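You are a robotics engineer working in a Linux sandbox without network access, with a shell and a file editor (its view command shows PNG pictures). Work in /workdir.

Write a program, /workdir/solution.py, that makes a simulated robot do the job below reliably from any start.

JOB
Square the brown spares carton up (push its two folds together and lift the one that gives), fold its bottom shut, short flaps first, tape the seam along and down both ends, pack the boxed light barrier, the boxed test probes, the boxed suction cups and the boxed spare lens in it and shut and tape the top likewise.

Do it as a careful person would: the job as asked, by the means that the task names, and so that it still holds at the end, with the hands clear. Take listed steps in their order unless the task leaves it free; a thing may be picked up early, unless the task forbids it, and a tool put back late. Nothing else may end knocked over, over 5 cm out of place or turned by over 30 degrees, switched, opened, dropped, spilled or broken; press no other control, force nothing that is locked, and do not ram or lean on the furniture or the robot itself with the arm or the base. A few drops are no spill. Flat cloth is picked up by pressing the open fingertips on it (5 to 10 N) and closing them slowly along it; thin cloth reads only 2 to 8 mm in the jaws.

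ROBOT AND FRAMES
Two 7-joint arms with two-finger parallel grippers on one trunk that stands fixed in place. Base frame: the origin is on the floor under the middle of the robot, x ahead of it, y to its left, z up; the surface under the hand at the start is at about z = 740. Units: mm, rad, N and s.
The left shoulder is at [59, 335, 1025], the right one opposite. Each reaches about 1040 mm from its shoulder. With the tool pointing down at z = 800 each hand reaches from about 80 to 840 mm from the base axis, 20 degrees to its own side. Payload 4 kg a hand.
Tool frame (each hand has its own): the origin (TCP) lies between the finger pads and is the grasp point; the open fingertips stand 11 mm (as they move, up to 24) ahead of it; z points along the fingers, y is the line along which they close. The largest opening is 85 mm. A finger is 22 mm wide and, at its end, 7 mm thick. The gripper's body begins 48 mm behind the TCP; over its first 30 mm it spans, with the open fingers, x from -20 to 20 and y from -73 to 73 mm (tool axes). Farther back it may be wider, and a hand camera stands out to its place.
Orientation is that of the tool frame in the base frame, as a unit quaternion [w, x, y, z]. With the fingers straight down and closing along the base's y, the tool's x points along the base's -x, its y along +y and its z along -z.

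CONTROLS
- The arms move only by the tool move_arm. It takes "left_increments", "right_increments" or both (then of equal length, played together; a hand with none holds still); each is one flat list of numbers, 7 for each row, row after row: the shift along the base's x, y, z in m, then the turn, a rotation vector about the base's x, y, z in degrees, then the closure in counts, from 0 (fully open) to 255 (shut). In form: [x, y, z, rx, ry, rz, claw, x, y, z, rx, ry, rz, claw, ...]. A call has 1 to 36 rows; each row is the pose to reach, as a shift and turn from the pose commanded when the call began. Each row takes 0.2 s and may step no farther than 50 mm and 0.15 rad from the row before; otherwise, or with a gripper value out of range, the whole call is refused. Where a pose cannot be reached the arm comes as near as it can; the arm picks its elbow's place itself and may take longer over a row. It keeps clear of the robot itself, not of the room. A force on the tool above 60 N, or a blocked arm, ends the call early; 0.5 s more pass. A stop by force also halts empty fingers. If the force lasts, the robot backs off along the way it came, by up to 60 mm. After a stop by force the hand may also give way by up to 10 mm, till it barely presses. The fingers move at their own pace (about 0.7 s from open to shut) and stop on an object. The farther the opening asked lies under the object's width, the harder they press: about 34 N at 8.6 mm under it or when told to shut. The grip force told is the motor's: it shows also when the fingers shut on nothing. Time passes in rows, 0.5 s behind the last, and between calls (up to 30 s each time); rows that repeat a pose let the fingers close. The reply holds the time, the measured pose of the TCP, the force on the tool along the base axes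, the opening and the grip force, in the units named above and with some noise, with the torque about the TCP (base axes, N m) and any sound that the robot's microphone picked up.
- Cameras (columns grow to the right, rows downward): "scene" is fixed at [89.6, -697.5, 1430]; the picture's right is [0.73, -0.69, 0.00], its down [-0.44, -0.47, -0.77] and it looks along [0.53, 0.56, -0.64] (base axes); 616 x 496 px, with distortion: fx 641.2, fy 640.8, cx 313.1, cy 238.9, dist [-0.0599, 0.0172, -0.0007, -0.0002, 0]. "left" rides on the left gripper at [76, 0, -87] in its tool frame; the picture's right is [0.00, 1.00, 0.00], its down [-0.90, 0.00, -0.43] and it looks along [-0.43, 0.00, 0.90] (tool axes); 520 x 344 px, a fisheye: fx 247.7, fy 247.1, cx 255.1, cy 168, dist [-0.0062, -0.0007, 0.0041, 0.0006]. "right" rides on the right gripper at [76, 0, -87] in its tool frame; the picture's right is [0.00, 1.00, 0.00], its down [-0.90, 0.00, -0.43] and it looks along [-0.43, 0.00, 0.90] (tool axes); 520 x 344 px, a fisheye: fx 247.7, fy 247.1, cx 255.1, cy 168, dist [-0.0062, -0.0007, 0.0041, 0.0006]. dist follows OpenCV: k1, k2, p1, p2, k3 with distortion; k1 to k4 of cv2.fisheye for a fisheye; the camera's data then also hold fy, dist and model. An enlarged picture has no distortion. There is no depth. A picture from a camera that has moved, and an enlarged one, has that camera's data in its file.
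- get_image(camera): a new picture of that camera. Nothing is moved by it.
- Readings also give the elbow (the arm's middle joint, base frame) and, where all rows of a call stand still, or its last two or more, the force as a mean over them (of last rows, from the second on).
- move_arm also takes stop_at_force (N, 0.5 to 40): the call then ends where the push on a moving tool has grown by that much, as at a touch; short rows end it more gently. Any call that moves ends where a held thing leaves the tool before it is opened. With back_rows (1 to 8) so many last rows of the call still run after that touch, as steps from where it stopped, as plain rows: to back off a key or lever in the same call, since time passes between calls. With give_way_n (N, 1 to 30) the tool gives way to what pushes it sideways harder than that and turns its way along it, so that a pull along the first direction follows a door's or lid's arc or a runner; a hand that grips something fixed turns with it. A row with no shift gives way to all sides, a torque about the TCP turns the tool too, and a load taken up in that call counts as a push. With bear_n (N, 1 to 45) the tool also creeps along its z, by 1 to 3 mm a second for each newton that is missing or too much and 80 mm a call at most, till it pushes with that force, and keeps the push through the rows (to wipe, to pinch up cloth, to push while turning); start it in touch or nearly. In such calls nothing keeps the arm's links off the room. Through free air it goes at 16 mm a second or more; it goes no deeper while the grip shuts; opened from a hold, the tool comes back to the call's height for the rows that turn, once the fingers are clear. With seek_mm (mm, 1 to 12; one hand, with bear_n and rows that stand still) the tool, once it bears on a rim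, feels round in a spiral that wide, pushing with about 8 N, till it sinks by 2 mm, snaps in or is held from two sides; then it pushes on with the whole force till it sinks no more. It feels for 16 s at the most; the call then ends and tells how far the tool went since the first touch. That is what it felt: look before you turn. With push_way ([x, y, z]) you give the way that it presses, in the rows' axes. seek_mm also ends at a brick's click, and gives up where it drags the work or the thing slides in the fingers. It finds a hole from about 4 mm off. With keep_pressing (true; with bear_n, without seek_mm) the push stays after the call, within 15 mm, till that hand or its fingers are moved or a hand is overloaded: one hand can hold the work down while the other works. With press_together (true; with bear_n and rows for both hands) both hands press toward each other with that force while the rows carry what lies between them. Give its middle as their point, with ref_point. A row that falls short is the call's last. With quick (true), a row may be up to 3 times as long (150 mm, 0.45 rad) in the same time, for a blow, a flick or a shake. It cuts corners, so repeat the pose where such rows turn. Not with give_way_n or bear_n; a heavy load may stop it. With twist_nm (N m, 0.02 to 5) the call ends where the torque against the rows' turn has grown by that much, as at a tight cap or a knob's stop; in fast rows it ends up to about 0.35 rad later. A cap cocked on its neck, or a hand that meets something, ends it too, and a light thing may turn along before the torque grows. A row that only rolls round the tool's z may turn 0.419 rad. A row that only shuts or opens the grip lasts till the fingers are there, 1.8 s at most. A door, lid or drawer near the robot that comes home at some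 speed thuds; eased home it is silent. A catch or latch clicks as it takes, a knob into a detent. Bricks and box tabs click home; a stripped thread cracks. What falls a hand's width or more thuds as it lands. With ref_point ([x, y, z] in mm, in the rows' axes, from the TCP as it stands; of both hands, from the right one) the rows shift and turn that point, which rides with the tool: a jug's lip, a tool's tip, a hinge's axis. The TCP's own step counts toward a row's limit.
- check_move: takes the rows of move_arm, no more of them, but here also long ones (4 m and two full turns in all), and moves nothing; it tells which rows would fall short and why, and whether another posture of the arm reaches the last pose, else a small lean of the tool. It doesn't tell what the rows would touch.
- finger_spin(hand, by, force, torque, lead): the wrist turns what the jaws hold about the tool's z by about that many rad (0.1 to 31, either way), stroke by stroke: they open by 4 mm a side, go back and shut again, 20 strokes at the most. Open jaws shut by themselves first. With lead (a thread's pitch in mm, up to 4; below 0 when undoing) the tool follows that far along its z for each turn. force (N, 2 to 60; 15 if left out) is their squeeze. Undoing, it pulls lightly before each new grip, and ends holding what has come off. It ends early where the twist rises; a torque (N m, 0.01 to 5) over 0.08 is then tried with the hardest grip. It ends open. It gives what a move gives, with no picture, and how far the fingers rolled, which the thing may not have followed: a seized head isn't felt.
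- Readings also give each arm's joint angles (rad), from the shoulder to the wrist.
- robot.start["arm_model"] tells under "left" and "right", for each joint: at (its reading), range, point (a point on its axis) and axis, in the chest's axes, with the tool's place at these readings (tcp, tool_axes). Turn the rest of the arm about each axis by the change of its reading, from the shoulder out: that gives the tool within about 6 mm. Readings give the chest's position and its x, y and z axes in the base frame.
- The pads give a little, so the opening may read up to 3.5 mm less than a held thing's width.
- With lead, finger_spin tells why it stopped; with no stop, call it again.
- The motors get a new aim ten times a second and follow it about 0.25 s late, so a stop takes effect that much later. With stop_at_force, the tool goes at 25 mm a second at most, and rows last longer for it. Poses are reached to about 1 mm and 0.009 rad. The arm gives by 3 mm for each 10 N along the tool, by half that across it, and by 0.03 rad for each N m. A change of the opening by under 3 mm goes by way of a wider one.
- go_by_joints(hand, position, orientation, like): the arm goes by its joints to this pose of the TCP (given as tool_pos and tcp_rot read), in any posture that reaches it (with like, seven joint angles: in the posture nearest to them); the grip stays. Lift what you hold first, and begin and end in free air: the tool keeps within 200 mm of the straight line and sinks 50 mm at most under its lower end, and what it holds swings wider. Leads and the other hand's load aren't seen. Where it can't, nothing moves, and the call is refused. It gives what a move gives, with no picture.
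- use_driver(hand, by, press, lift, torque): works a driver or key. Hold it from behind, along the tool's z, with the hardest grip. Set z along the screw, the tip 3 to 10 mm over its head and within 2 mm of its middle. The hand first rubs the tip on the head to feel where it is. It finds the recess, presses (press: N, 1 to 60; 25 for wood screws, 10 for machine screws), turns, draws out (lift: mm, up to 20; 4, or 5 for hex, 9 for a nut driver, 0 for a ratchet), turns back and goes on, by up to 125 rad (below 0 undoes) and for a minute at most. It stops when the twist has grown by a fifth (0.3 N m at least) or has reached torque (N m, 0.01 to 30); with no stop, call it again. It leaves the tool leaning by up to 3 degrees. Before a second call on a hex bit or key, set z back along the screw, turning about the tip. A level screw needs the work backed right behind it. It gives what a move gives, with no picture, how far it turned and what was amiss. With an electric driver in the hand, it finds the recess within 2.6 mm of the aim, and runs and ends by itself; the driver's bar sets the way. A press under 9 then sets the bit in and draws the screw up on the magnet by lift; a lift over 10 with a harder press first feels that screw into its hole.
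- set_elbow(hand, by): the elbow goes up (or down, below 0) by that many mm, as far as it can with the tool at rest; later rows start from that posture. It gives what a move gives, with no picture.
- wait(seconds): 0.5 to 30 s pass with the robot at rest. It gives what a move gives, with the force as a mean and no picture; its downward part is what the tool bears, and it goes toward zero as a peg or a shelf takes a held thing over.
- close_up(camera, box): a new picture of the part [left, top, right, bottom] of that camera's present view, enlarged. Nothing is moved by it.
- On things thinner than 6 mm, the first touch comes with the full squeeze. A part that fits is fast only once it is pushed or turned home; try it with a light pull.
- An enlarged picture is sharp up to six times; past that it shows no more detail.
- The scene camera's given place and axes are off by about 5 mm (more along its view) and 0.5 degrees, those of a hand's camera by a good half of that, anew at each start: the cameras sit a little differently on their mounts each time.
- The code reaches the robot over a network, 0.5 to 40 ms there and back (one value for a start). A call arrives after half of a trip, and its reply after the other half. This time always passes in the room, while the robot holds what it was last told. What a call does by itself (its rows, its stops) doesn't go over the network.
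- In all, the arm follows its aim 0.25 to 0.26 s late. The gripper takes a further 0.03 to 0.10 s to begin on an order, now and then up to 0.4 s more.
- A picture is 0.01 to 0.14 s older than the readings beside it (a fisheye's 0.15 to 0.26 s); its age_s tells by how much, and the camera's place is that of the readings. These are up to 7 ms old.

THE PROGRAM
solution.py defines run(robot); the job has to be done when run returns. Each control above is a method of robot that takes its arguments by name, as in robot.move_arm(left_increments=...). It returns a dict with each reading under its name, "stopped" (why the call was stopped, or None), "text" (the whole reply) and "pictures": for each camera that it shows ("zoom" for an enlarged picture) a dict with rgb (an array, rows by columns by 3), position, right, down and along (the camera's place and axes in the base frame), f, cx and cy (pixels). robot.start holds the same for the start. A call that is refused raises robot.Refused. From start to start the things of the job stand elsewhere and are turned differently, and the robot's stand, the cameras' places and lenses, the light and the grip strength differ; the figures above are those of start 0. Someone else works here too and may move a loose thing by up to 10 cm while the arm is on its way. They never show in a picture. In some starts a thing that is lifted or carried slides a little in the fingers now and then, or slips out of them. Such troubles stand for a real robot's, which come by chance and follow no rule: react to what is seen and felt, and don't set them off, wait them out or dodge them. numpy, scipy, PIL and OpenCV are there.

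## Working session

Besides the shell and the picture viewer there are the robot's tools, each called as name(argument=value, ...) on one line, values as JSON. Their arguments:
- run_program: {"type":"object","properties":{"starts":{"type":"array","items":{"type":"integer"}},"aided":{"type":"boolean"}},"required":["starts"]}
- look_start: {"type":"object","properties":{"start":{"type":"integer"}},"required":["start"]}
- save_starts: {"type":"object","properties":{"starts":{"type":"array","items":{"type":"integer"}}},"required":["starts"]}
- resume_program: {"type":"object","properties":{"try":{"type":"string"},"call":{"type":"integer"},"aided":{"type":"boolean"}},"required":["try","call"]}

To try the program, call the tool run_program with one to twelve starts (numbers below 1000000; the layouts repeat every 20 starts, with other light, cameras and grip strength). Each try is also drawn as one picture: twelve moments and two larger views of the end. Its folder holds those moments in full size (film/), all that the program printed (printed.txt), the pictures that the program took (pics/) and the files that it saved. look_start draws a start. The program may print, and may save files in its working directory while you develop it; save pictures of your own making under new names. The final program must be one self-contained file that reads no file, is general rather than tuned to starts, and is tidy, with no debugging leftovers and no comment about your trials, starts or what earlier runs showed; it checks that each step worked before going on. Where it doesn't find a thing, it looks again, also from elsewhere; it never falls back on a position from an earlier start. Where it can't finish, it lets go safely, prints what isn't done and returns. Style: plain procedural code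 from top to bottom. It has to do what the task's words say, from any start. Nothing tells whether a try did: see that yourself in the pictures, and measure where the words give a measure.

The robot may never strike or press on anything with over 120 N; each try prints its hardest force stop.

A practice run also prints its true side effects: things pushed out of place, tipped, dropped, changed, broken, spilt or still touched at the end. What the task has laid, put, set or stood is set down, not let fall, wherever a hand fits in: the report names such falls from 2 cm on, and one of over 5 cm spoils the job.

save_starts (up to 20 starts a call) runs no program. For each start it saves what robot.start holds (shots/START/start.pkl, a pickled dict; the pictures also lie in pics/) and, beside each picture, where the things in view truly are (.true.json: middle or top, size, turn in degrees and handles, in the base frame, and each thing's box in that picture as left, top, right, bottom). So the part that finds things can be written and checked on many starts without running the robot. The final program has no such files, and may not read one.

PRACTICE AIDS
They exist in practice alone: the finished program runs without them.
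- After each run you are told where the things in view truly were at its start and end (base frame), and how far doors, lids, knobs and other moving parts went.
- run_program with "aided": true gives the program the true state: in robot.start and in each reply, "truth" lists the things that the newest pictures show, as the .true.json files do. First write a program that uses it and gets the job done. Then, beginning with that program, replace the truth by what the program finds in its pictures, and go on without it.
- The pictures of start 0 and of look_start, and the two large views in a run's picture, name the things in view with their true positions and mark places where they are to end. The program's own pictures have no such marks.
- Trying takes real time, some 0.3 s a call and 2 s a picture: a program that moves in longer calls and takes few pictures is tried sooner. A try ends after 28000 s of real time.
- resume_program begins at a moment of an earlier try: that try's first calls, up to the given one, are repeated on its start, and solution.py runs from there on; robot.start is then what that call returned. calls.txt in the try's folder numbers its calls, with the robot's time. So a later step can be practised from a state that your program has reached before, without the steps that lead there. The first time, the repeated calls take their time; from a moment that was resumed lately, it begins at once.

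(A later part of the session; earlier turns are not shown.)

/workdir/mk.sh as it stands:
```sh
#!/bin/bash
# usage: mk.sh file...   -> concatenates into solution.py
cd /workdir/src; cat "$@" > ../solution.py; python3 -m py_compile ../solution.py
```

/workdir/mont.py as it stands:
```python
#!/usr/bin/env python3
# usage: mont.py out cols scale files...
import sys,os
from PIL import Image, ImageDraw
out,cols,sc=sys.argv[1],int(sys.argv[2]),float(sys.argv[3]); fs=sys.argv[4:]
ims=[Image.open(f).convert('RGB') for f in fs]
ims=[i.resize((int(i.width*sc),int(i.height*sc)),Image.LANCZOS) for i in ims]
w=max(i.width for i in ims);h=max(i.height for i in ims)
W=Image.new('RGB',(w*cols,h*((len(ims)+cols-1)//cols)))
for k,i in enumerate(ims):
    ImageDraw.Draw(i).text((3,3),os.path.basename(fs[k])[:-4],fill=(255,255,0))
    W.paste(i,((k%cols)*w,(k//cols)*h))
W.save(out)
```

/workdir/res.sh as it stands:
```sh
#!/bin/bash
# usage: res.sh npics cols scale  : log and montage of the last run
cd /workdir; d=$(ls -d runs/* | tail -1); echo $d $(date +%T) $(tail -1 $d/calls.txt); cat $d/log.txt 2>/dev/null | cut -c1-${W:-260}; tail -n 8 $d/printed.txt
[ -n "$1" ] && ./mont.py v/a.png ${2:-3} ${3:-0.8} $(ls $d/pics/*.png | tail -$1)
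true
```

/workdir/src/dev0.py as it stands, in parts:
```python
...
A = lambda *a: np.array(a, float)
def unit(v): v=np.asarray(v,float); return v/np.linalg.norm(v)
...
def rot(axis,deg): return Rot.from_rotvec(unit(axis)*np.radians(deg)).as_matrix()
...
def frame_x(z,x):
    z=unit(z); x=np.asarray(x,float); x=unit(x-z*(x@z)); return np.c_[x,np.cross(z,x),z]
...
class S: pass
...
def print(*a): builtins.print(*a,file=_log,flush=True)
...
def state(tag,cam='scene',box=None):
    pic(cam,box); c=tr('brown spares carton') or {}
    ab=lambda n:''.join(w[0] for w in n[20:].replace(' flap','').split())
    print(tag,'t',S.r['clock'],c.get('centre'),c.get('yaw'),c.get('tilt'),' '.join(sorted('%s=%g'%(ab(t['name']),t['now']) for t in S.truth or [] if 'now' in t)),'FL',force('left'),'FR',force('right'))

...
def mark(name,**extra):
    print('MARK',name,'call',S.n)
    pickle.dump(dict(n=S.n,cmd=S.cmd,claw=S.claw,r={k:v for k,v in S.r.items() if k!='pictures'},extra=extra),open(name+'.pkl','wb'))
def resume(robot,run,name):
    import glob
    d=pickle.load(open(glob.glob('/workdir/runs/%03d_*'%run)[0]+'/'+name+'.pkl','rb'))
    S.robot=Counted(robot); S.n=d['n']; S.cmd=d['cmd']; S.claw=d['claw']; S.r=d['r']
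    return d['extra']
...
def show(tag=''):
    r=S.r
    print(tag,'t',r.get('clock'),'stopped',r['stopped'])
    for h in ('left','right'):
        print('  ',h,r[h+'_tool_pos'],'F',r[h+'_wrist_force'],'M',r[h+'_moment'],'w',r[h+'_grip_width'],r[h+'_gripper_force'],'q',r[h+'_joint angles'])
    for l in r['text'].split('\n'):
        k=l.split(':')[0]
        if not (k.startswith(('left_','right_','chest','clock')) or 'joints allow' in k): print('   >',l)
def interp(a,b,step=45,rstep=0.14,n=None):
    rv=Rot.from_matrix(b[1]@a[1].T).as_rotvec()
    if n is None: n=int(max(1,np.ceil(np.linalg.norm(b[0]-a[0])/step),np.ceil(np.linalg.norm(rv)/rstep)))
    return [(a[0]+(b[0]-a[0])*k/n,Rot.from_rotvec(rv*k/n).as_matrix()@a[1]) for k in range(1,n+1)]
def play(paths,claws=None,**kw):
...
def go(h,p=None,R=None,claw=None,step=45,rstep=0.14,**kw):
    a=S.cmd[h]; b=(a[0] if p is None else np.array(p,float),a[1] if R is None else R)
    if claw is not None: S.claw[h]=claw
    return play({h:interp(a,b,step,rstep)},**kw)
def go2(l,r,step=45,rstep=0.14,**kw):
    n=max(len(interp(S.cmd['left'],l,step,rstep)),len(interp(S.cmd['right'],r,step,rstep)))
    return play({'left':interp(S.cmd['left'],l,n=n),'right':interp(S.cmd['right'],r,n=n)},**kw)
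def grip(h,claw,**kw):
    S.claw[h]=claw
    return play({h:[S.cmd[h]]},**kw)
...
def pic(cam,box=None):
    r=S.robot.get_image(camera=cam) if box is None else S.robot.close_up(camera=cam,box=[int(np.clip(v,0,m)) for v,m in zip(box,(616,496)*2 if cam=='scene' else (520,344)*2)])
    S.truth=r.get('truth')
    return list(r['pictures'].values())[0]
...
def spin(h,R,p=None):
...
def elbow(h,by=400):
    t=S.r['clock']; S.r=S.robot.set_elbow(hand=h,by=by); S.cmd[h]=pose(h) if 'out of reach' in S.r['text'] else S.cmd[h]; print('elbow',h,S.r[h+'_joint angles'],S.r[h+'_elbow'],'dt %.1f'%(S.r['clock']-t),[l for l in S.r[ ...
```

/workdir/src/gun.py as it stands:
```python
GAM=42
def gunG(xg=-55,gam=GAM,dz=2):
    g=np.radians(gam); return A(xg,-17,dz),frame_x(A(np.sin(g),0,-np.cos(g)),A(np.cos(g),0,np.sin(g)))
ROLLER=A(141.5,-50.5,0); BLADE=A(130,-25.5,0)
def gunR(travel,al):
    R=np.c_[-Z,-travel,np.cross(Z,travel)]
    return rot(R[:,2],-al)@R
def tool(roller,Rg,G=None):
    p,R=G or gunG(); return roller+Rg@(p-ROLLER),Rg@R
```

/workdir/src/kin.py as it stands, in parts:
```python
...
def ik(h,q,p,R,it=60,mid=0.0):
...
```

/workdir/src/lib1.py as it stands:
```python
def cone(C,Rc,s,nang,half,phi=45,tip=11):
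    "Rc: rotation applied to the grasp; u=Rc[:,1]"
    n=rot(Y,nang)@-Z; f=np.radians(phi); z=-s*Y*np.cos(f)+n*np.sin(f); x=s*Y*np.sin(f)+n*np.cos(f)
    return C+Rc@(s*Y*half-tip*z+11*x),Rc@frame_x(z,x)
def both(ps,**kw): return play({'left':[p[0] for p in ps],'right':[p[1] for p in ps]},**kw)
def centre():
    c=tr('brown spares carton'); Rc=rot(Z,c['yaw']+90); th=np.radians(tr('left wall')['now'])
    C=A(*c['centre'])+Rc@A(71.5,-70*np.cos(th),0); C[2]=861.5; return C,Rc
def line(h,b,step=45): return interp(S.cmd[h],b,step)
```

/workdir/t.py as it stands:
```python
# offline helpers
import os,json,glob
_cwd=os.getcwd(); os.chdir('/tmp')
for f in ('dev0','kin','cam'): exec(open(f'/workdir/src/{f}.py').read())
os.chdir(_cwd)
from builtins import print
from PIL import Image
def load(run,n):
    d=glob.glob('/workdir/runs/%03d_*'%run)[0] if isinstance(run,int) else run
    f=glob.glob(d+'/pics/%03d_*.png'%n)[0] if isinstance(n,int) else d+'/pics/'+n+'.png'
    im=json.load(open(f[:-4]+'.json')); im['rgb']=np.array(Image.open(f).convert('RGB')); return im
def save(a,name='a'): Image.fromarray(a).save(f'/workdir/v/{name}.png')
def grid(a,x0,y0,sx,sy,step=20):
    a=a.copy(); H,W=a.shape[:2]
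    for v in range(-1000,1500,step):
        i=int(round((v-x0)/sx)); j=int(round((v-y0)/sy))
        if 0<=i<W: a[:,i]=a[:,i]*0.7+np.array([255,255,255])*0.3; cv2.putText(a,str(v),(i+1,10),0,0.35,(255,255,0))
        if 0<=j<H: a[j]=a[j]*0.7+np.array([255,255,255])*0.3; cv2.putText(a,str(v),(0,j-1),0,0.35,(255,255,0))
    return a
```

```bash
cd /workdir; ./res.sh 8 4 0.6
```

```text
runs/027_start4 04:42:30 94 134.0 s get_image
start t 93.9 [345.0, -180.0, 861.0] -81.0 90 bb=-1.4 bt=0.7 bw=92.8 fb=-1.4 lb=75.5 lt=-0 lw=87.2 rb=79 rt=-0 rw=87.2 FL [-1.3 -0.1  0. ] FR [ 1.2 -0.6 -0.1]
[ 416.2 -172.2  861.5]
elbow right [-0.15, 0.243, -0.724, 1.712, 0.175, 1.251, -0.459] [155.8, -347.0, 1436.3] dt 1.6 []
 t 104.1 stopped None
   left [475.3, -86.7, 967.8] F [-0.8, 0.8, -0.1] M [-0.04, 0.02, -0.06] w 3.8 24.1 q [-0.038, 0.658, -0.613, 1.957, -1.559, 0.499, -0.684]
   right [396.8, -174.9, 916.9] F [-0.1, 0.1, 0.5] M [0.0, -0.01, -0.01] w 85.2 0.7 q [-0.066, 0.386, -0.651, 1.934, 0.293, 0.916, -0.576]
held t 104.1 [345.0, -180.0, 861.0] -81.0 90 bb=0.1 bt=0.7 bw=92.8 fb=-1.4 ft=0.7 lb=94.3 lt=-0 lw=87.2 rb=94.3 rw=87.2 FL [-0.8  0.8 -0.1] FR [-0.1  0.1  0.5]
 t 107.2 stopped None
   left [433.1, -91.9, 947.3] F [-1.0, -1.3, 0.3] M [-0.12, 0.28, -0.02] w 3.8 23.8 q [0.735, 0.681, 0.031, 2.44, -2.873, 1.26, 0.997]
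   right [396.9, -174.9, 917.0] F [-0.2, -0.1, 2.0] M [-0.01, -0.06, 0.01] w 85.2 0.6 q [-0.066, 0.386, -0.651, 1.934, 0.293, 0.915, -0.576]
55 t 107.2 [348.0, -180.0, 861.0] -81.0 89 bb=52.9 bt=0.7 bw=92.8 fb=-1.4 ft=-1.6 lb=95.1 lt=-0 lw=87.2 rb=95.1 rw=87.2 FL [-1.  -1.3  0.3] FR [-0.2 -0.1  2. ]
out t 108.5 [348.0, -180.0, 861.0] -81.0 89 bb=53 bt=0.7 bw=92.8 fb=-1.4 ft=-1.6 lb=85 lt=-0 lw=87.2 rb=88.7 rw=87.2 FL [-0.9 -0.6  1.2] FR [ 0.5  0.5 -0.8]
45 t 113.6 [351.0, -181.0, 862.0] -81.0 90 bb=54.1 bt=0.7 bw=91.4 fb=36.9 ft=-0.9 lb=86.9 lt=-0 lw=88.6 rb=88 rw=88.6 FL [3.5 2.6 0. ] FR [-2.1 -0.8  7.1]
 t 116.7 stopped None
   left [439.6, -89.8, 942.4] F [12.5, 1.0, -6.7] M [-0.55, -0.84, -0.52] w 3.8 23.7 q [0.719, 0.724, 0.044, 2.435, -2.852, 1.325, 1.021]
   right [394.4, -193.4, 941.1] F [-13.5, -4.0, 47.9] M [-0.2, -0.46, 0.56] w 86.8 3.5 q [-0.129, 0.307, -0.667, 1.941, 0.26, 0.949, -0.489]
97 t 116.7 [356.0, -180.0, 861.0] -79.0 90 bb=55.9 bw=92.6 fb=67.6 ft=-6.5 lb=89 lt=-0 lw=87.3 rb=88.7 rt=-0 rw=87.3 FL [12.5  1.  -6.7] FR [-13.5  -4.   47.9]
   ! left hand out of reach, approached as far as the arm can: row 1 (row 1: the arm can't take that pose from this posture; short by 0.0 mm and 0.07 rad)
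  (left the tool) 120.3
released t 121.5 [360.0, -196.0, 861.0] -64.0 90 bb=31.3 bt=0.7 bw=92.8 fb=85.7 ft=-0.5 lb=89.6 lw=87.2 rb=89.2 rt=-0 rw=87.2 FL [ 0.6  0.4 -0.6] FR [ 0.5 -0.4  3.9]
 t 131.1 stopped None
   left [433.0, -106.0, 937.9] F [2.7, -1.1, 7.7] M [-0.1, -0.06, 0.01] w 0.0 18.1 q [0.421, 0.508, -0.202, 1.944, -1.346, 0.478, -1.121]
   right [396.6, -195.9, 926.8] F [-0.8, -0.6, 4.4] M [-0.02, -0.08, 0.0] w 86.0 1.7 q [-0.141, 0.342, -0.658, 1.951, 0.257, 0.92, -0.478]
shut t 131.1 [360.0, -196.0, 861.0] -64.0 90 bb=90.1 bt=0.2 bw=92.2 fb=85.8 ft=0.1 lb=89.8 lt=-0 lw=87.8 rb=89.8 rw=87.8 FL [ 2.7 -1.1  7.7] FR [-0.8 -0.6  4.4]
MARK shut call 91
free t 133.9 [359.0, -197.0, 861.0] -64.0 90 bb=45.6 bt=0.1 bw=91.9 fb=48.9 ft=0.7 lb=88.2 lt=-0 lw=88.1 rb=88.1 rw=88.1 FL [-0.2  0.5  0.3] FR [0.  0.6 0. ]
MARK free call 94
```

View /workdir/v/a.png

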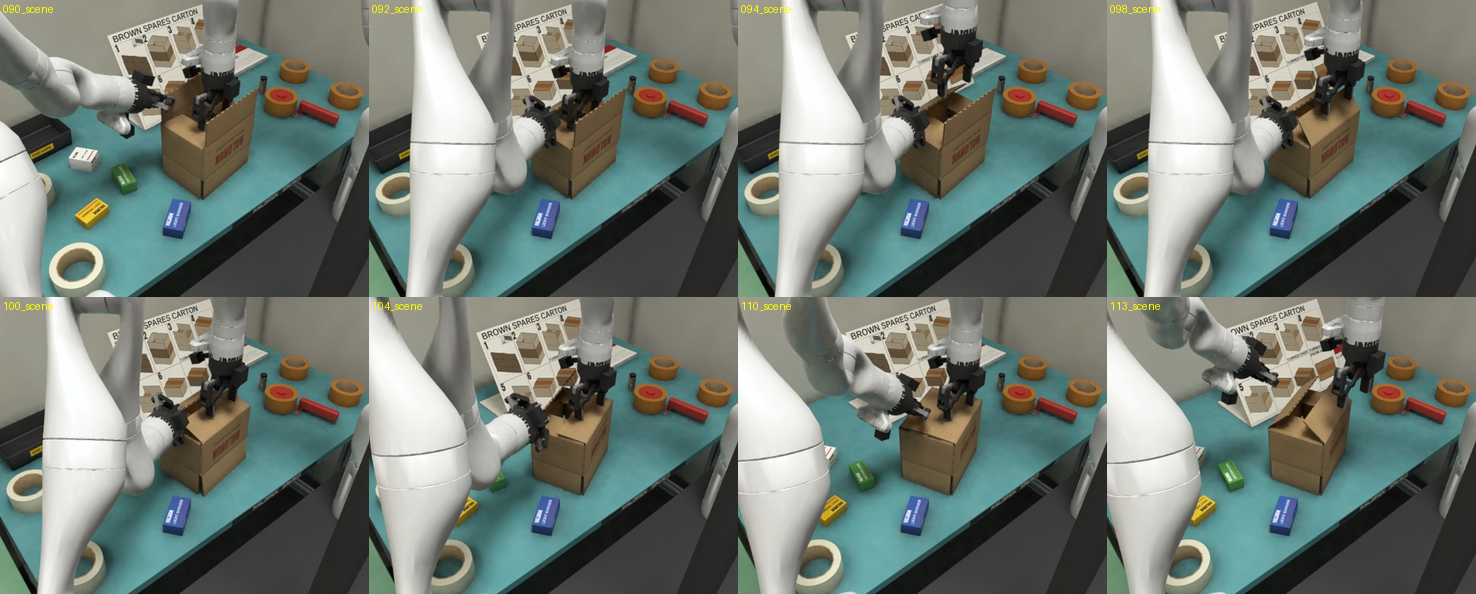

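```bash
cd /workdir; cat > src/h5.py <<'E'
def run(robot):
    resume(robot,24,'free'); S.loose=True
    S.r=S.robot.wait(seconds=0.5)
    state('start'); C,Rc=centre(); w,u=Rc[:,0],Rc[:,1]; print(C)
    def flap(s,ang):
        t=np.radians(ang); return C+s*w*70+Z*50.5, Z*np.cos(t)-s*w*np.sin(t), s*w*np.cos(t)+Z*np.sin(t)
    RA=frame_x(-Z,w); hold=C-w*20+Z*(46.5+3-5+11)
    def pinch(ang,back=0):
        o,d,n=flap(1,ang); z=unit(-u-d*.15)
        return o+d*54+u*92+n*1.5-z*back,frame_x(z,-d)
    def PR(ang,r,back=0):
        o,d,n=flap(-1,ang); return o+d*r+n*(3+back)-u*25+Z*11-w*11*np.clip((90-ang)/20,-1,1),RA
    def PL(ang,r,back=0,tilt=55):
        o,d,n=flap(1,ang); a=np.radians(tilt); R=frame_x(-u*np.sin(a)-Z*np.cos(a),u)
        return o+d*r+n*(3+back)+u*75-20*R[:,2]-w*28-R[:,0]*11,R
    S.claw['left']=100; S.claw['right']=0
    go('left',*pinch(0,90)); spin('right',RA,hold+Z*110); elbow('right')
    go2(pinch(0,50),(hold+Z*30,RA)); go2(pinch(0),(hold,RA),step=10); grip('left',255); show(); state('held')
    play({'left':[pinch(a) for a in np.linspace(0,58,11)[1:]]+[pinch(58)]*2}); show(); state('58')
    go('right',hold+Z*95,step=25); p,R=PR(0,60,20); go('right',p+Z*40); go('right',p)
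    def arc(h,P,a,b,r0,r1):
        n=int(abs(b-a)/6)+2; play({h:line(h,P(a,r0),8)+[P(t,r) for t,r in zip(np.linspace(a,b,n),np.linspace(r0,r1,n))]+[P(b,r1)]*2})
    arc('right',PR,0,100,60,42); show(); state('100')
    play({'left':[pinch(a) for a in np.linspace(58,34,5)[1:]]}); grip('left',170); go('left',*pinch(32,60),step=10); state('released')
    S.claw['left']=90; p,R=PL(20,58,20); go('left',pinch(32,60)[0]+Z*50); go('left',p+Z*30,R); go('left',p)
    arc('left',PL,20,97,58,42); show(); state('shut')
    go('right',S.cmd['right'][0]+Z*30,step=10); go('right',S.cmd['right'][0]+Z*100-u*100); show(); state('alone'); mark('alone',C=C,Rc=Rc)
    g=A(439,-566,769); Rg=rot(Z,10); r0=g+Rg@ROLLER
    p,R=tool(r0,Rg)
    S.claw['right']=100
    go('right',p+Z*220); spin('right',R,p+Z*150); elbow('right')
    go('right',p+Z*20); go('right',p,step=10)
    grip('right',255); S.loose=False
    go('right',p+Z*60,step=10); go('right',p+Z*260); show()
    go('right',*tool(C-u*160+Z*60,gunR(u,-40))); S.r=S.robot.wait(seconds=1); show(); pic('right'); state('gun'); mark('gun',C=C,Rc=Rc)
E
./mk.sh dev0.py kin.py cam.py gun.py lib1.py h5.py
cat > /tmp/k.py <<'E'
exec(open('/workdir/t.py').read()); exec(open('/workdir/src/gun.py').read())
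np.set_printoptions(precision=2)
def path(C,u,top,a0,a1):
    P=[]
    for z in (-50,-25,0): P.append((C-u*115+Z*(top+z),-90-a0))
    for s in np.linspace(-100,100,5): P.append((C+u*s+Z*(top+12),np.interp(s,[-100,100],[-40,40])))
    for z in (0,-25,-50): P.append((C+u*115+Z*(top+z),90-a1))
    return P
for gam in (0,25,42):
  for C in (A(420,-170,0),A(470,-240,0),A(470,-30,0)):
    for top in (915,840):
        q=A(0,0.5,0,1.8,0,0.5,0); out=[]
        for r,ph in path(C,Y,top,-40,50):
            p,R=tool(r,rot(-X,-ph)@gunR(Y,0),gunG(gam=gam))
            q,e=ik('right',q,p,R,60,mid=0.3); q,e=ik('right',q,p,R); out.append((q.copy(),e))
        Qs=np.array([o[0] for o in out]); print(gam,C[:2],top,'err',max(o[1] for o in out).round(1),'min',Qs.min(0),'max',Qs.max(0))
p,R=tool(A(420,-285,870),gunR(Y,40)); print(p,R[:,2]); p,R=tool(A(420,-285,870),rot(-X,50)@gunR(Y,0)); print(p,R[:,2])
E
python3 /tmp/k.py
```

```text
0 [ 420. -170.] 915 err 408.6 min [ 0.35  0.27 -1.2   2.53 -1.43 -2.04 -3.05] max [ 1.24  1.13 -0.07  2.53 -1.3  -1.65 -2.37]
0 [ 420. -170.] 840 err 677.3 min [ 0.73  0.78 -0.71  2.53 -1.46 -2.04 -3.05] max [ 1.29  1.71 -0.01  2.53 -1.31 -1.75 -2.79]
0 [ 470. -240.] 915 err 453.7 min [-0.5   0.38 -1.4   2.53 -0.94 -2.04 -3.05] max [ 0.77  1.58 -0.05  2.53 -0.12 -1.72 -2.29]
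0 [ 470. -240.] 840 err 321.1 min [-0.44  1.97 -3.05  2.53  0.76 -2.04 -1.5 ] max [ 0.86  2.2  -1.2   2.53  1.5  -2.04  1.22]
0 [470. -30.] 915 err 375.0 min [ 0.52  0.41 -1.01  2.26 -1.29 -2.04 -3.05] max [ 1.52  1.19  0.34  2.53 -1.02 -1.3  -2.06]
0 [470. -30.] 840 err 567.3 min [ 0.63  0.65 -0.85  2.23 -1.29 -2.04 -3.05] max [ 1.48  1.55  0.3   2.53 -0.91 -1.34 -2.29]
25 [ 420. -170.] 915 err 228.2 min [ 0.9  -1.06 -0.22  2.32 -1.77 -2.04 -3.05] max [ 2.86  0.48  1.22  2.53 -1.2  -0.73 -1.67]
25 [ 420. -170.] 840 err 252.6 min [ 0.61 -1.39 -0.38  2.39 -1.7  -2.04 -3.05] max [ 2.98  0.73  2.29  2.53 -0.12 -0.88 -2.  ]
25 [ 470. -240.] 915 err 253.4 min [ 0.27 -1.42 -0.45  2.4  -1.52 -1.6  -2.38] max [ 2.12  0.47  1.11  2.53 -0.81 -0.37 -1.68]
25 [ 470. -240.] 840 err 364.0 min [ 0.08 -1.62 -0.7   2.52 -1.39 -1.73 -2.78] max [ 2.12  0.75  1.75  2.53 -0.15 -0.62 -2.07]
25 [470. -30.] 915 err 8.5 min [-0.09  0.04 -1.67  1.85 -1.86 -1.99 -3.05] max [ 1.44  1.08  0.27  2.53 -0.87 -0.78 -1.44]
25 [470. -30.] 840 err 64.4 min [ 0.09  0.26 -1.44  1.91 -1.82 -2.04 -3.05] max [ 1.43  1.32  0.27  2.53 -0.62 -0.91 -1.64]
42 [ 420. -170.] 915 err 160.8 min [ 1.11 -1.18 -0.13  2.04 -2.14 -1.39 -2.41] max [ 2.15  0.44  0.9   2.53 -1.28 -0.66 -1.31]
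42 [ 420. -170.] 840 err 277.6 min [ 0.87 -1.47 -0.17  2.13 -2.02 -1.55 -2.44] max [ 2.28  0.63  1.22  2.53 -0.9  -0.32 -1.57]
42 [ 470. -240.] 915 err 47.9 min [ 0.69 -1.25 -0.34  2.12 -2.14 -1.33 -1.99] max [ 1.8   0.4   1.17  2.53 -1.22 -0.22 -1.1 ]
42 [ 470. -240.] 840 err 105.0 min [-0.65 -0.17 -0.3   2.24 -2.3  -1.31 -1.84] max [ 0.89  0.61  0.68  2.53 -1.68  1.05 -0.72]
42 [470. -30.] 915 err 0.0 min [ 0.77 -1.06 -0.14  1.54 -2.21 -1.46 -2.68] max [ 2.76  0.68  1.34  2.52 -1.01 -0.44 -1.13]
42 [470. -30.] 840 err 18.0 min [-0.32  0.09 -1.82  1.61 -2.09 -1.74 -2.67] max [ 1.26  1.38  0.08  2.53 -0.73 -0.4  -1.32]
[ 418.   -436.97  998.99] [ 0.74  0.43 -0.51]
[ 418.   -156.01 1021.97] [ 0.74 -0.51 -0.43]
```

```bash
cd /workdir; sed -i 's/gunR(u,-40)/gunR(u,50)/' src/h5.py; ./mk.sh dev0.py kin.py cam.py gun.py lib1.py h5.py
sed -i 's/rot(-X,-ph)@gunR(Y,0)/gunR(Y,-ph)/; s/for gam in (0,25,42)/for gam in (25,42,55)/' /tmp/k.py; python3 /tmp/k.py
```

```text
25 [ 420. -170.] 915 err 54.8 min [-1.79 -1.67 -1.03  1.67  1.56 -1.3   0.15] max [-1.14  0.63  0.01  2.53  2.22 -0.95  2.25]
25 [ 420. -170.] 840 err 214.4 min [-1.73 -1.71 -1.24  1.74  1.24 -1.28 -0.02] max [-1.02  0.94 -0.03  2.53  2.26 -0.65  2.56]
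25 [ 470. -240.] 915 err 0.0 min [-1.41 -1.58 -1.13  1.86  1.42 -1.35  0.37] max [-1.09  0.66  0.1   2.47  2.11 -0.62  2.  ]
25 [ 470. -240.] 840 err 89.4 min [-1.43 -1.06 -1.98  1.93  0.73 -1.32  1.53] max [-1.11  0.89  0.03  2.53  1.58  0.55  2.48]
25 [470. -30.] 915 err 214.3 min [-1.42 -1.11 -2.12  1.05  0.4  -1.4   1.43] max [-0.76  0.65 -0.21  2.53  1.01  1.14  2.56]
25 [470. -30.] 840 err 550.9 min [-0.79  0.11 -0.7   1.14 -1.57 -1.73  2.59] max [ 1.86  1.13  0.93  2.53  0.87 -0.64  3.05]
42 [ 420. -170.] 915 err 0.0 min [-1.35 -1.56 -0.98  1.37  1.88 -1.5   0.11] max [-0.98  0.51  0.22  2.32  2.28 -1.01  1.79]
42 [ 420. -170.] 840 err 0.0 min [-1.33 -1.63 -1.13  1.47  1.69 -1.39 -0.  ] max [-1.03  0.74  0.17  2.52  2.27 -0.82  2.05]
42 [ 470. -240.] 915 err 0.0 min [-1.43 -1.55 -0.99  1.56  1.9  -1.35  0.31] max [-0.99  0.61  0.1   2.19  2.2  -0.85  1.6 ]
42 [ 470. -240.] 840 err 0.0 min [-1.36 -1.61 -1.17  1.66  1.74 -1.28  0.19] max [-0.95  0.79  0.14  2.36  2.2  -0.42  1.81]
42 [470. -30.] 915 err 10.7 min [-1.65 -1.45 -1.01  0.53  1.42 -1.77 -0.3 ] max [-0.38  0.44  0.4   2.53  2.24 -0.59  1.9 ]
42 [470. -30.] 840 err 32.7 min [-1.61 -1.23 -2.15  0.7   0.1  -1.29  1.81] max [-0.56  0.75  0.17  2.53  1.27  1.48  2.45]
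55 [ 420. -170.] 915 err 0.0 min [-1.46 -1.42 -1.08  1.11  2.16 -1.71  0.01] max [-0.99  0.5  -0.04  2.11  2.4  -1.09  1.43]
55 [ 420. -170.] 840 err 0.0 min [-1.42 -1.52 -1.18  1.24  2.04 -1.61 -0.06] max [-0.83  0.68  0.06  2.31  2.35 -0.75  1.69]
55 [ 470. -240.] 915 err 0.0 min [-1.61 -1.45 -1.03  1.31  2.17 -1.58  0.22] max [-0.72  0.64  0.09  1.97  2.4  -0.97  1.27]
55 [ 470. -240.] 840 err 0.0 min [-1.56 -1.54 -1.15  1.43  2.1  -1.47  0.14] max [-0.47  0.78  0.17  2.15  2.27 -0.77  1.48]
55 [470. -30.] 915 err 225.9 min [-2.12 -1.26 -1.78  0.04  1.76 -2.04 -0.73] max [-0.59  0.39  0.08  2.32  2.63 -0.92  1.52]
55 [470. -30.] 840 err 73.3 min [-1.95 -1.41 -1.18  0.04  1.58 -2.04 -0.71] max [-0.52  0.63  0.2   2.37  2.56 -0.33  1.85]
[ 418.   -436.97  998.99] [ 0.74  0.43 -0.51]
[ 418.   -156.01 1021.97] [ 0.74 -0.51 -0.43]
```

resume_program(try="runs/024_start4", call=62, aided=true)

```text
start 4: the program ran to its end; ended at 154 s after 42 calls; force stops 0; side effects: sp carton back bottom is still touched; sp carton front bottom is still touched; sp gun is still touched; picture: runs/028_start4/film.png
truly, at the start (base frame, mm): brown spares carton middle [453.0, -171.0, 742.0], turned -79.0 degrees; boxed light barrier middle [315.0, 10.0, 756.0], turned -53.0 degrees; brown spares carton inside top [409.0, -180.0, 813.0], turned -79.0 degrees; boxed test probes middle [457.0, 158.0, 753.0], turned 103.0 degrees; boxed suction cups middle [507.0, 37.0, 757.0], turned -11.0 degrees; boxed spare lens middle [637.0, 83.0, 760.0], turned -53.0 degrees; brown spares carton back wall middle [479.0, -309.0, 751.0], turned to 178.0 degrees (shut 90.0, open 0.0); brown spares carton back top flap middle [564.0, -292.0, 751.0], turned to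 0.0 degrees (shut 90.0, open 0.0); brown spares carton back bottom flap middle [394.0, -325.0, 751.0], turned to 0.0 degrees (shut 90.0, open 0.0); brown spares carton left wall middle [447.0, -142.0, 748.0], turned to 2.0 degrees (shut 90.0, open 0.0); brown spares carton front top flap middle [537.0, -155.0, 742.0], turned to 0.0 degrees (shut 90.0, open 0.0); brown spares carton left top flap middle [528.0, -126.0, 748.0], turned to 0.0 degrees (shut 90.0, open 0.0); brown spares carton front bottom flap middle [368.0, -188.0, 742.0], turned to 0.0 degrees (shut 90.0, open 0.0); brown spares carton left bottom flap middle [366.0, -157.0, 748.0], turned to 0.0 degrees (shut 90.0, open 0.0); leaflet middle [764.0, -337.0, 873.0], turned -87.0 degrees; cream tape roll middle [330.0, 260.0, 764.0], turned -90.0 degrees
truly, at the end (base frame, mm): brown spares carton middle [353.0, -181.0, 861.0], turned -80.0 degrees; boxed light barrier middle [315.0, 10.0, 756.0], turned -53.0 degrees; brown spares carton inside top [424.0, -168.0, 906.0], turned -80.0 degrees; boxed test probes middle [457.0, 158.0, 753.0], turned 103.0 degrees; boxed suction cups middle [507.0, 37.0, 757.0], turned -11.0 degrees; boxed spare lens middle [637.0, 83.0, 760.0], turned -53.0 degrees; brown spares carton left bottom flap middle [411.0, -107.0, 909.0], turned to 89.4 degrees (shut 90.0, open 0.0); brown spares carton left wall middle [406.0, -71.0, 861.0], turned to 87.2 degrees (shut 90.0, open 0.0); red tape gun middle [465.0, -469.0, 973.0], turned 98.0 degrees; brown spares carton front bottom flap middle [387.0, -175.0, 919.0], turned to 79.3 degrees (shut 90.0, open 0.0); brown spares carton back bottom flap middle [461.0, -168.0, 917.0], turned to 82.7 degrees (shut 90.0, open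 0.0); brown spares carton back wall middle [495.0, -162.0, 861.0], turned to 92.8 degrees (shut 90.0, open 0.0); brown spares carton right bottom flap middle [437.0, -237.0, 909.0], turned to 89.5 degrees (shut 90.0, open 0.0); brown spares carton left top flap middle [406.0, -71.0, 779.0], turned to -0.0 degrees (shut 90.0, open 0.0); brown spares carton front top flap middle [352.0, -181.0, 775.0], turned to -2.1 degrees (shut 90.0, open 0.0); brown spares carton right wall middle [442.0, -272.0, 861.0], turned to 87.2 degrees (shut 90.0, open 0.0)
truly, parts that move: brown spares carton back wall turns from 90 (shut) to 0 (open) degrees: 178 at the start, 92.4 to 178 on the way, 92.8 at the end; brown spares carton back top flap turns from 90 (shut) to 0 (open) degrees: 0 at the start, 0 to 1.9 on the way, 1.1 at the end; brown spares carton back bottom flap turns from 90 (shut) to 0 (open) degrees: 0 at the start, -1.4 to 86.7 on the way, 82.7 at the end; brown spares carton left wall turns from 90 (shut) to 0 (open) degrees: 2 at the start, 2 to 87.6 on the way, 87.2 at the end; brown spares carton front top flap turns from 90 (shut) to 0 (open) degrees: 0 at the start, -3.5 to 0.7 on the way, -2.1 at the end; brown spares carton left top flap turns from 90 (shut) to 0 (open) degrees: 0 at the start, 0 to 0 on the way, -0 at the end; brown spares carton front bottom flap turns from 90 (shut) to 0 (open) degrees: 0 at the start, -1.4 to 90.3 on the way, 79.3 at the end; brown spares carton left bottom flap turns from 90 (shut) to 0 (open) degrees: 0 at the start, 0 to 94.5 on the way, 89.4 at the end
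```

```bash
cd /workdir; ./res.sh 8 4 0.6
```

```text
runs/028_start4 04:46:17 104 153.6 s get_image
start t 93.9 [345.0, -180.0, 861.0] -81.0 90 bb=-1.4 bt=0.7 bw=92.8 fb=-1.4 lb=75.5 lt=-0 lw=87.2 rb=79 rt=-0 rw=87.2 FL [-1.3 -0.1  0. ] FR [ 1.2 -0.6 -0.1]
[ 416.2 -172.2  861.5]
elbow right [-0.14, 0.239, -0.709, 1.712, 0.169, 1.248, -0.452] [153.6, -349.7, 1434.8] dt 1.7 []
 t 105.4 stopped None
   left [473.1, -69.1, 969.8] F [-1.2, -0.8, 0.1] M [0.02, 0.04, -0.04] w 3.8 23.3 q [0.084, 0.813, -0.244, 2.091, -1.908, 1.164, -0.175]
   right [396.6, -175.1, 917.5] F [0.0, -0.4, 0.3] M [0.02, -0.04, 0.02] w 85.0 0.1 q [-0.059, 0.382, -0.639, 1.932, 0.283, 0.916, -0.564]
held t 105.4 [345.0, -180.0, 861.0] -81.0 90 bb=0.1 bt=0.7 bw=92.7 fb=-1.4 ft=0.7 lb=93.6 lt=-0 lw=87.3 rb=93.7 rw=87.3 FL [-1.2 -0.8  0.1] FR [ 0.  -0.4  0.3]
 t 108.3 stopped None
   left [427.1, -76.0, 945.6] F [0.3, 0.0, 0.8] M [-0.14, 0.24, -0.1] w 3.8 23.2 q [0.29, 0.913, -0.105, 2.327, -2.222, 1.478, 1.136]
   right [396.6, -175.0, 917.4] F [0.4, -0.3, 1.3] M [0.02, 0.02, -0.01] w 85.0 0.4 q [-0.059, 0.382, -0.639, 1.934, 0.283, 0.915, -0.564]
58 t 108.3 [347.0, -180.0, 861.0] -81.0 89 bb=56.2 bt=0.7 bw=92.7 fb=-1.4 ft=-1.5 lb=94.5 lt=-0 lw=87.3 rb=94.5 rw=87.3 FL [0.3 0.  0.8] FR [ 0.4 -0.3  1.3]
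 t 116.5 stopped None
   left [429.8, -75.1, 943.7] F [4.8, 0.2, 1.1] M [0.02, 0.29, 0.26] w 3.8 23.9 q [0.295, 0.916, -0.106, 2.332, -2.244, 1.484, 1.15]
   right [396.5, -199.7, 923.8] F [-6.1, -1.1, 14.9] M [-0.06, 0.05, 0.06] w 85.9 3.1 q [-0.129, 0.351, -0.641, 1.95, 0.262, 0.925, -0.482]
100 t 116.5 [352.0, -181.0, 861.0] -80.0 90 bb=57.2 bw=92.4 fb=90.3 ft=-1.6 lb=90 lt=-0 lw=87.6 rb=90 rt=-0 rw=87.6 FL [4.8 0.2 1.1] FR [-6.1 -1.1 14.9]
released t 121.6 [354.0, -181.0, 861.0] -80.0 90 bb=31.5 bt=1.8 bw=92.6 fb=90.3 ft=-2.9 lb=90 lw=87.4 rb=90 rt=-0 rw=87.4 FL [0.3 0.3 0.4] FR [-2.  -0.4 12.3]
 t 129.8 stopped None
   left [400.9, -89.2, 935.8] F [-0.8, -1.8, 3.6] M [-0.05, -0.12, -0.1] w 55.5 0.0 q [0.363, 0.517, -0.188, 2.159, -1.854, 0.653, -0.518]
   right [399.2, -199.1, 923.5] F [-0.1, -0.6, 12.6] M [-0.04, 0.03, 0.13] w 85.9 2.2 q [-0.129, 0.353, -0.639, 1.946, 0.264, 0.92, -0.48]
shut t 129.8 [354.0, -181.0, 861.0] -80.0 90 bb=86.7 bw=92.6 fb=90.3 ft=-3.5 lb=90 lt=-0 lw=87.4 rb=90 rt=-0 rw=87.4 FL [-0.8 -1.8  3.6] FR [-0.1 -0.6 12.6]
  (left the tool) 130.9
 t 133.1 stopped None
   left [399.5, -89.2, 940.0] F [-0.3, 1.4, 7.4] M [-0.08, 0.02, 0.04] w 56.0 0.1 q [0.36, 0.51, -0.192, 2.161, -1.847, 0.658, -0.527]
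   right [413.0, -298.8, 1047.6] F [1.5, -0.6, -0.3] M [-0.03, -0.01, 0.01] w 84.9 0.0 q [-0.428, 0.164, -0.595, 1.707, 0.093, 1.299, -0.031]
alone t 133.1 [353.0, -181.0, 861.0] -80.0 90 bb=82.8 bt=1.1 bw=92.7 fb=79.6 ft=-2.3 lb=89.4 lt=-0 lw=87.3 rb=89.5 rw=87.3 FL [-0.3  1.4  7.4] FR [ 1.5 -0.6 -0.3]
MARK alone call 92
elbow right [-1.513, 0.419, -0.428, 2.189, -1.04, 0.634, 2.194] [64.7, -500.0, 1408.5] dt 2.1 []
 t 147.6 stopped None
   left [399.4, -89.4, 940.1] F [0.1, 1.9, 8.3] M [-0.04, 0.06, -0.03] w 56.1 0.2 q [0.358, 0.51, -0.192, 2.159, -1.845, 0.658, -0.529]
   right [386.6, -591.4, 1030.3] F [-0.1, 0.6, -4.7] M [-0.15, 0.32, -0.01] w 21.8 28.4 q [-1.651, 0.192, -0.546, 2.012, -0.792, 0.913, 1.782]
 t 153.5 stopped None
   left [399.4, -89.4, 940.2] F [-0.4, 0.2, 7.6] M [-0.05, 0.02, 0.01] w 55.5 0.3 q [0.36, 0.51, -0.192, 2.159, -1.847, 0.658, -0.529]
   right [466.4, -500.5, 1021.6] F [0.5, -0.8, -4.0] M [-0.19, -0.03, -0.02] w 21.8 27.9 q [-1.801, 1.379, -1.752, 1.876, 0.501, 0.84, 3.072]
gun t 153.5 [353.0, -181.0, 861.0] -80.0 90 bb=82.7 bw=92.8 fb=79.3 ft=-2.1 lb=89.4 lt=-0 lw=87.2 rb=89.5 rw=87.2 FL [-0.4  0.2  7.6] FR [ 0.5 -0.8 -4. ]
MARK gun call 104
```

View /workdir/v/a.png

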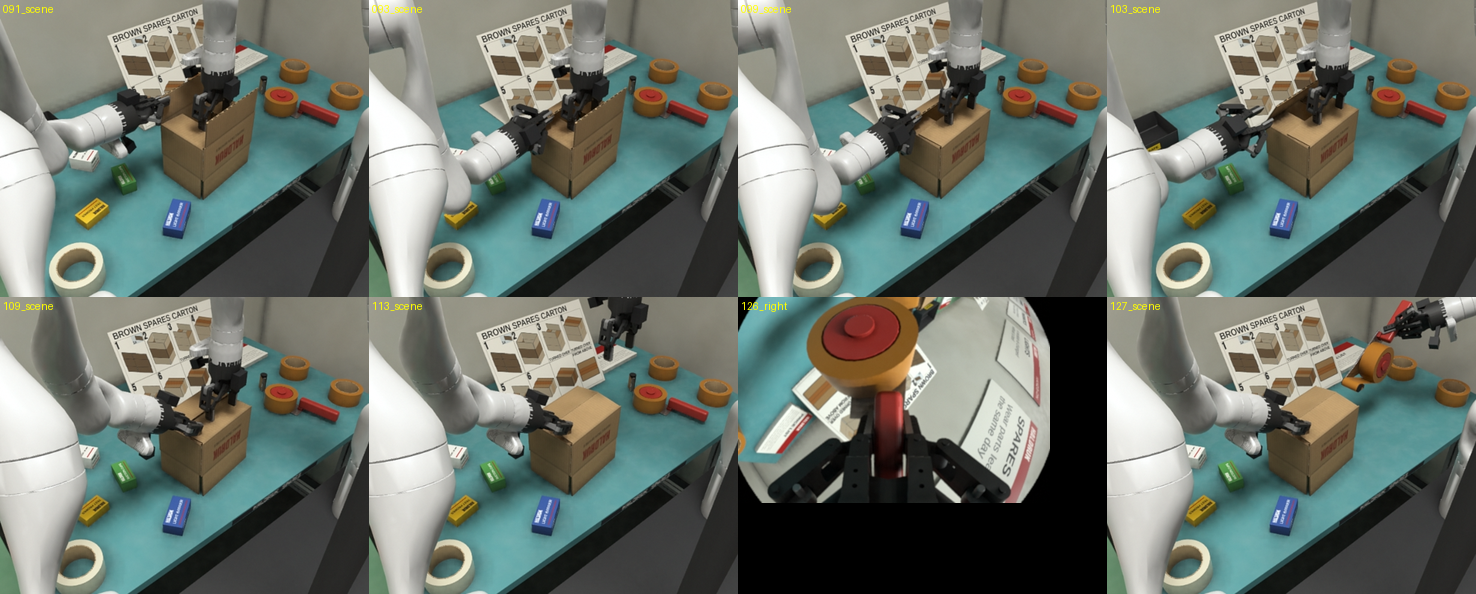

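```bash
cd /workdir
cat > src/i1.py <<'E'
def run(robot):
    e=resume(robot,28,'gun'); S.loose=True; BOX=[240,60,500,270]
    go('left',S.cmd['left'][0]-Z*9,step=3); elbow('right'); state('start',box=BOX); C,Rc=centre(); w,u=Rc[:,0],Rc[:,1]; print(C); show()
    T=lambda a,z,al:tool(C+u*a+Z*z,gunR(u,al))
    go('right',*T(-135,3,50)); go('right',*T(-105,3,50),stop_at_force=4,step=10); show(); 
    p,R=S.cmd['right']; off=p-T(-115,3,50)[0]; print('off',off)
    T2=lambda a,z,al:tool(C+u*a+Z*z+off,gunR(u,al))
    go('right',*T2(-110,3,50),step=3); state('pressed',box=BOX)
    go('right',*T2(-110,45,50),step=5); show(); state('up',box=BOX)
    play({'right':[T2(-103-7*np.cos(t),50+10*np.sin(t),50-t*12) for t in np.linspace(0,1.57,8)]}); show(); state('edge',box=BOX)
    go('right',*T2(-60,60,15),step=6); show(); state('top',box=BOX)
    go('right',*T2(0,60,10),step=6); show(); state('top',box=BOX); mark('mid',C=C,Rc=Rc,off=off)
    go('right',*T2(0,100,10),step=6); show(); state('lift',box=BOX); print([t['name'] for t in S.truth])
E
./mk.sh dev0.py kin.py cam.py gun.py lib1.py i1.py
```

```text
(no output)
```

resume_program(try="runs/028_start4", call=104, aided=true)

```text
start 4: the program ran to its end; ended at 171 s after 17 calls; force stops 0; side effects: sp carton back bottom is still touched; sp carton front bottom is still touched; sp gun is still touched; picture: runs/029_start4/film.png
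truly, at the start (base frame, mm): brown spares carton middle [453.0, -171.0, 742.0], turned -79.0 degrees; boxed light barrier middle [315.0, 10.0, 756.0], turned -53.0 degrees; brown spares carton inside top [409.0, -180.0, 813.0], turned -79.0 degrees; boxed test probes middle [457.0, 158.0, 753.0], turned 103.0 degrees; boxed suction cups middle [507.0, 37.0, 757.0], turned -11.0 degrees; boxed spare lens middle [637.0, 83.0, 760.0], turned -53.0 degrees; brown spares carton back wall middle [479.0, -309.0, 751.0], turned to 178.0 degrees (shut 90.0, open 0.0); brown spares carton back top flap middle [564.0, -292.0, 751.0], turned to 0.0 degrees (shut 90.0, open 0.0); brown spares carton back bottom flap middle [394.0, -325.0, 751.0], turned to 0.0 degrees (shut 90.0, open 0.0); brown spares carton left wall middle [447.0, -142.0, 748.0], turned to 2.0 degrees (shut 90.0, open 0.0); brown spares carton front top flap middle [537.0, -155.0, 742.0], turned to 0.0 degrees (shut 90.0, open 0.0); brown spares carton left top flap middle [528.0, -126.0, 748.0], turned to 0.0 degrees (shut 90.0, open 0.0); brown spares carton front bottom flap middle [368.0, -188.0, 742.0], turned to 0.0 degrees (shut 90.0, open 0.0); brown spares carton left bottom flap middle [366.0, -157.0, 748.0], turned to 0.0 degrees (shut 90.0, open 0.0); leaflet middle [764.0, -337.0, 873.0], turned -87.0 degrees; cream tape roll middle [330.0, 260.0, 764.0], turned -90.0 degrees
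truly, at the end (base frame, mm): brown spares carton middle [351.0, -159.0, 861.0], turned -76.0 degrees; boxed light barrier middle [315.0, 10.0, 756.0], turned -53.0 degrees; brown spares carton inside top [421.0, -142.0, 906.0], turned -76.0 degrees; boxed test probes middle [457.0, 158.0, 753.0], turned 103.0 degrees; boxed suction cups middle [507.0, 37.0, 757.0], turned -11.0 degrees; boxed spare lens middle [637.0, 83.0, 760.0], turned -53.0 degrees; brown spares carton left bottom flap middle [404.0, -77.0, 909.0], turned to 89.5 degrees (shut 90.0, open 0.0); brown spares carton front bottom flap middle [386.0, -151.0, 914.0], turned to 87.0 degrees (shut 90.0, open 0.0); brown spares carton back bottom flap middle [456.0, -132.0, 914.0], turned to 87.6 degrees (shut 90.0, open 0.0); red tape gun middle [450.0, -239.0, 1092.0], turned 110.0 degrees; brown spares carton left wall middle [395.0, -43.0, 861.0], turned to 90.0 degrees (shut 90.0, open 0.0); brown spares carton back wall middle [490.0, -123.0, 861.0], turned to 90.0 degrees (shut 90.0, open 0.0); brown spares carton right bottom flap middle [437.0, -206.0, 909.0], turned to 89.5 degrees (shut 90.0, open 0.0); brown spares carton left top flap middle [395.0, -43.0, 779.0], turned to -0.0 degrees (shut 90.0, open 0.0); brown spares carton right wall middle [446.0, -240.0, 861.0], turned to 90.0 degrees (shut 90.0, open 0.0); brown spares carton front top flap middle [351.0, -159.0, 775.0], turned to -0.2 degrees (shut 90.0, open 0.0)
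truly, parts that move: brown spares carton back wall turns from 90 (shut) to 0 (open) degrees: 178 at the start, 90 to 178 on the way, 90 at the end; brown spares carton back top flap turns from 90 (shut) to 0 (open) degrees: 0 at the start, 0 to 2.2 on the way, 0.9 at the end; brown spares carton back bottom flap turns from 90 (shut) to 0 (open) degrees: 0 at the start, -1.4 to 89.7 on the way, 87.6 at the end; brown spares carton left wall turns from 90 (shut) to 0 (open) degrees: 2 at the start, 2 to 90 on the way, 90 at the end; brown spares carton front top flap turns from 90 (shut) to 0 (open) degrees: 0 at the start, -3.1 to 0.7 on the way, -0.2 at the end; brown spares carton left top flap turns from 90 (shut) to 0 (open) degrees: 0 at the start, 0 to 0 on the way, -0 at the end; brown spares carton front bottom flap turns from 90 (shut) to 0 (open) degrees: 0 at the start, -1.4 to 90.3 on the way, 87 at the end; brown spares carton left bottom flap turns from 90 (shut) to 0 (open) degrees: 0 at the start, 0 to 94.5 on the way, 89.5 at the end
```

```bash
cd /workdir; ./res.sh 6 3 0.85 | grep -v '^   left'
```

```text
runs/029_start4 04:49:50 121 171.3 s close_up
elbow right [-1.805, 1.347, -1.766, 1.862, 0.464, 0.85, 3.074] [-46.5, -725.2, 1124.4] dt 0.9 []
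start t 154.2 [354.0, -180.0, 861.0] -80.0 90 bb=89.6 bt=2.2 bw=92.8 fb=90.3 ft=-2.5 lb=90 lt=-0 lw=87.2 rb=90 FL [-1.3  1.  15.6] FR [ 0.2 -0.6 -3.6]
[ 425.  -171.   861.5]
 t 154.2 stopped None
   right [466.1, -501.0, 1036.4] F [0.2, -0.6, -3.6] M [-0.19, 0.02, 0.01] w 22.0 27.9 q [-1.805, 1.347, -1.766, 1.862, 0.464, 0.85, 3.074]
   > right hand out of reach, approached as far as the arm can: row 1
 t 157.0 stopped stopped in row 4 (right hand): the force on the tool changed by as much as was asked; the commanded pose now lies on the row's line, as far along as the tool got
   right [473.3, -453.4, 966.4] F [0.9, -1.5, -5.0] M [-0.29, 0.01, 0.0] w 22.0 27.9 q [-1.716, 1.599, -1.824, 2.028, 0.908, 0.819, 2.763]
   > stopped in row 4 (right hand): the force on the tool changed by as much as was asked; the commanded pose now lies on the row's line, as far along as the tool got
off [0.4 0.6 1.3]
pressed t 157.9 [354.0, -180.0, 861.0] -79.0 90 bb=87.1 bt=1.1 bw=92.8 fb=86.2 ft=-1.4 lb=89.6 lt=-0 lw=87.2 rb=89.6 FL [-0.6  2.6  6.7] FR [ 1.9 -4.3 -3.8]
 t 160.3 stopped None
   right [473.0, -450.3, 1007.3] F [0.5, -3.4, -4.3] M [-0.72, -0.02, -0.12] w 22.0 28.2 q [-1.707, 1.518, -1.897, 2.005, 0.845, 0.841, 2.716]
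   > heard: rip, rip
up t 160.3 [355.0, -180.0, 861.0] -79.0 90 bb=87 bt=1.1 bw=92.8 fb=86.2 ft=-1.4 lb=89.6 lt=-0 lw=87.2 rb=89.6 FL [-0.9  4.   7.4] FR [ 0.5 -3.4 -4.3]
 t 162.4 stopped None
   right [463.8, -402.5, 1072.8] F [1.9, -5.2, -3.1] M [-0.85, -0.1, -0.07] w 22.0 27.6 q [-1.714, 1.157, -2.039, 2.105, 0.904, 0.771, 2.557]
   > heard: rip
edge t 162.4 [355.0, -180.0, 861.0] -78.0 90 bb=87 bt=0.9 bw=92.6 fb=86.2 ft=-1.3 lb=89.6 lt=-0 lw=87.4 rb=89.6 FL [-1.4  4.4  8.2] FR [ 1.9 -5.2 -3.1]
 t 166.2 stopped None
   right [449.8, -316.0, 1107.0] F [4.3, -10.3, 7.3] M [-1.3, -0.58, -0.27] w 23.7 27.3 q [-1.78, 0.733, -2.227, 2.217, 0.962, 0.639, 2.316]
top t 166.2 [353.0, -162.0, 861.0] -76.0 90 bb=87.3 bw=90.6 fb=86.5 ft=-0.5 lb=89.5 lt=-0 lw=89.4 rb=89.5 rw=89.4 FL [-1.8  5.3  8.6] FR [  4.3 -10.3   7.3]
 t 169.3 stopped None
   right [436.6, -241.1, 1114.4] F [3.0, -11.9, 8.5] M [-2.02, -0.92, -0.23] w 36.0 27.7 q [-1.833, 0.497, -2.435, 2.244, 0.995, 0.609, 2.082]
top t 169.3 [352.0, -162.0, 861.0] -76.0 90 bb=87.3 bw=90.1 fb=86.5 ft=-0.2 lb=89.5 lt=-0 lw=89.9 rb=89.5 rw=89.9 FL [-3.   4.2  6.8] FR [  3.  -11.9   8.5]
MARK mid call 119
 t 171.3 stopped None
   right [433.9, -235.6, 1149.0] F [-0.5, -0.8, -4.4] M [0.0, 0.04, 0.02] w 22.4 28.3 q [-1.752, 0.56, -2.443, 2.126, 0.866, 0.75, 2.178]
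lift t 171.3 [351.0, -159.0, 861.0] -76.0 90 bb=87.6 bw=90 fb=87 ft=-0.2 lb=89.5 lt=-0 lw=90 rb=89.5 rw=90 FL [-1.5  2.2  7.5] FR [-0.5 -0.8 -4.4]
['brown spares carton', 'boxed light barrier', 'brown spares carton inside', 'boxed test probes', 'boxed suction cups', 'boxed spare lens', 'brown spares carton left bottom flap', 'brown spares carton front bottom flap', 'brown spares carton back bottom flap',
```

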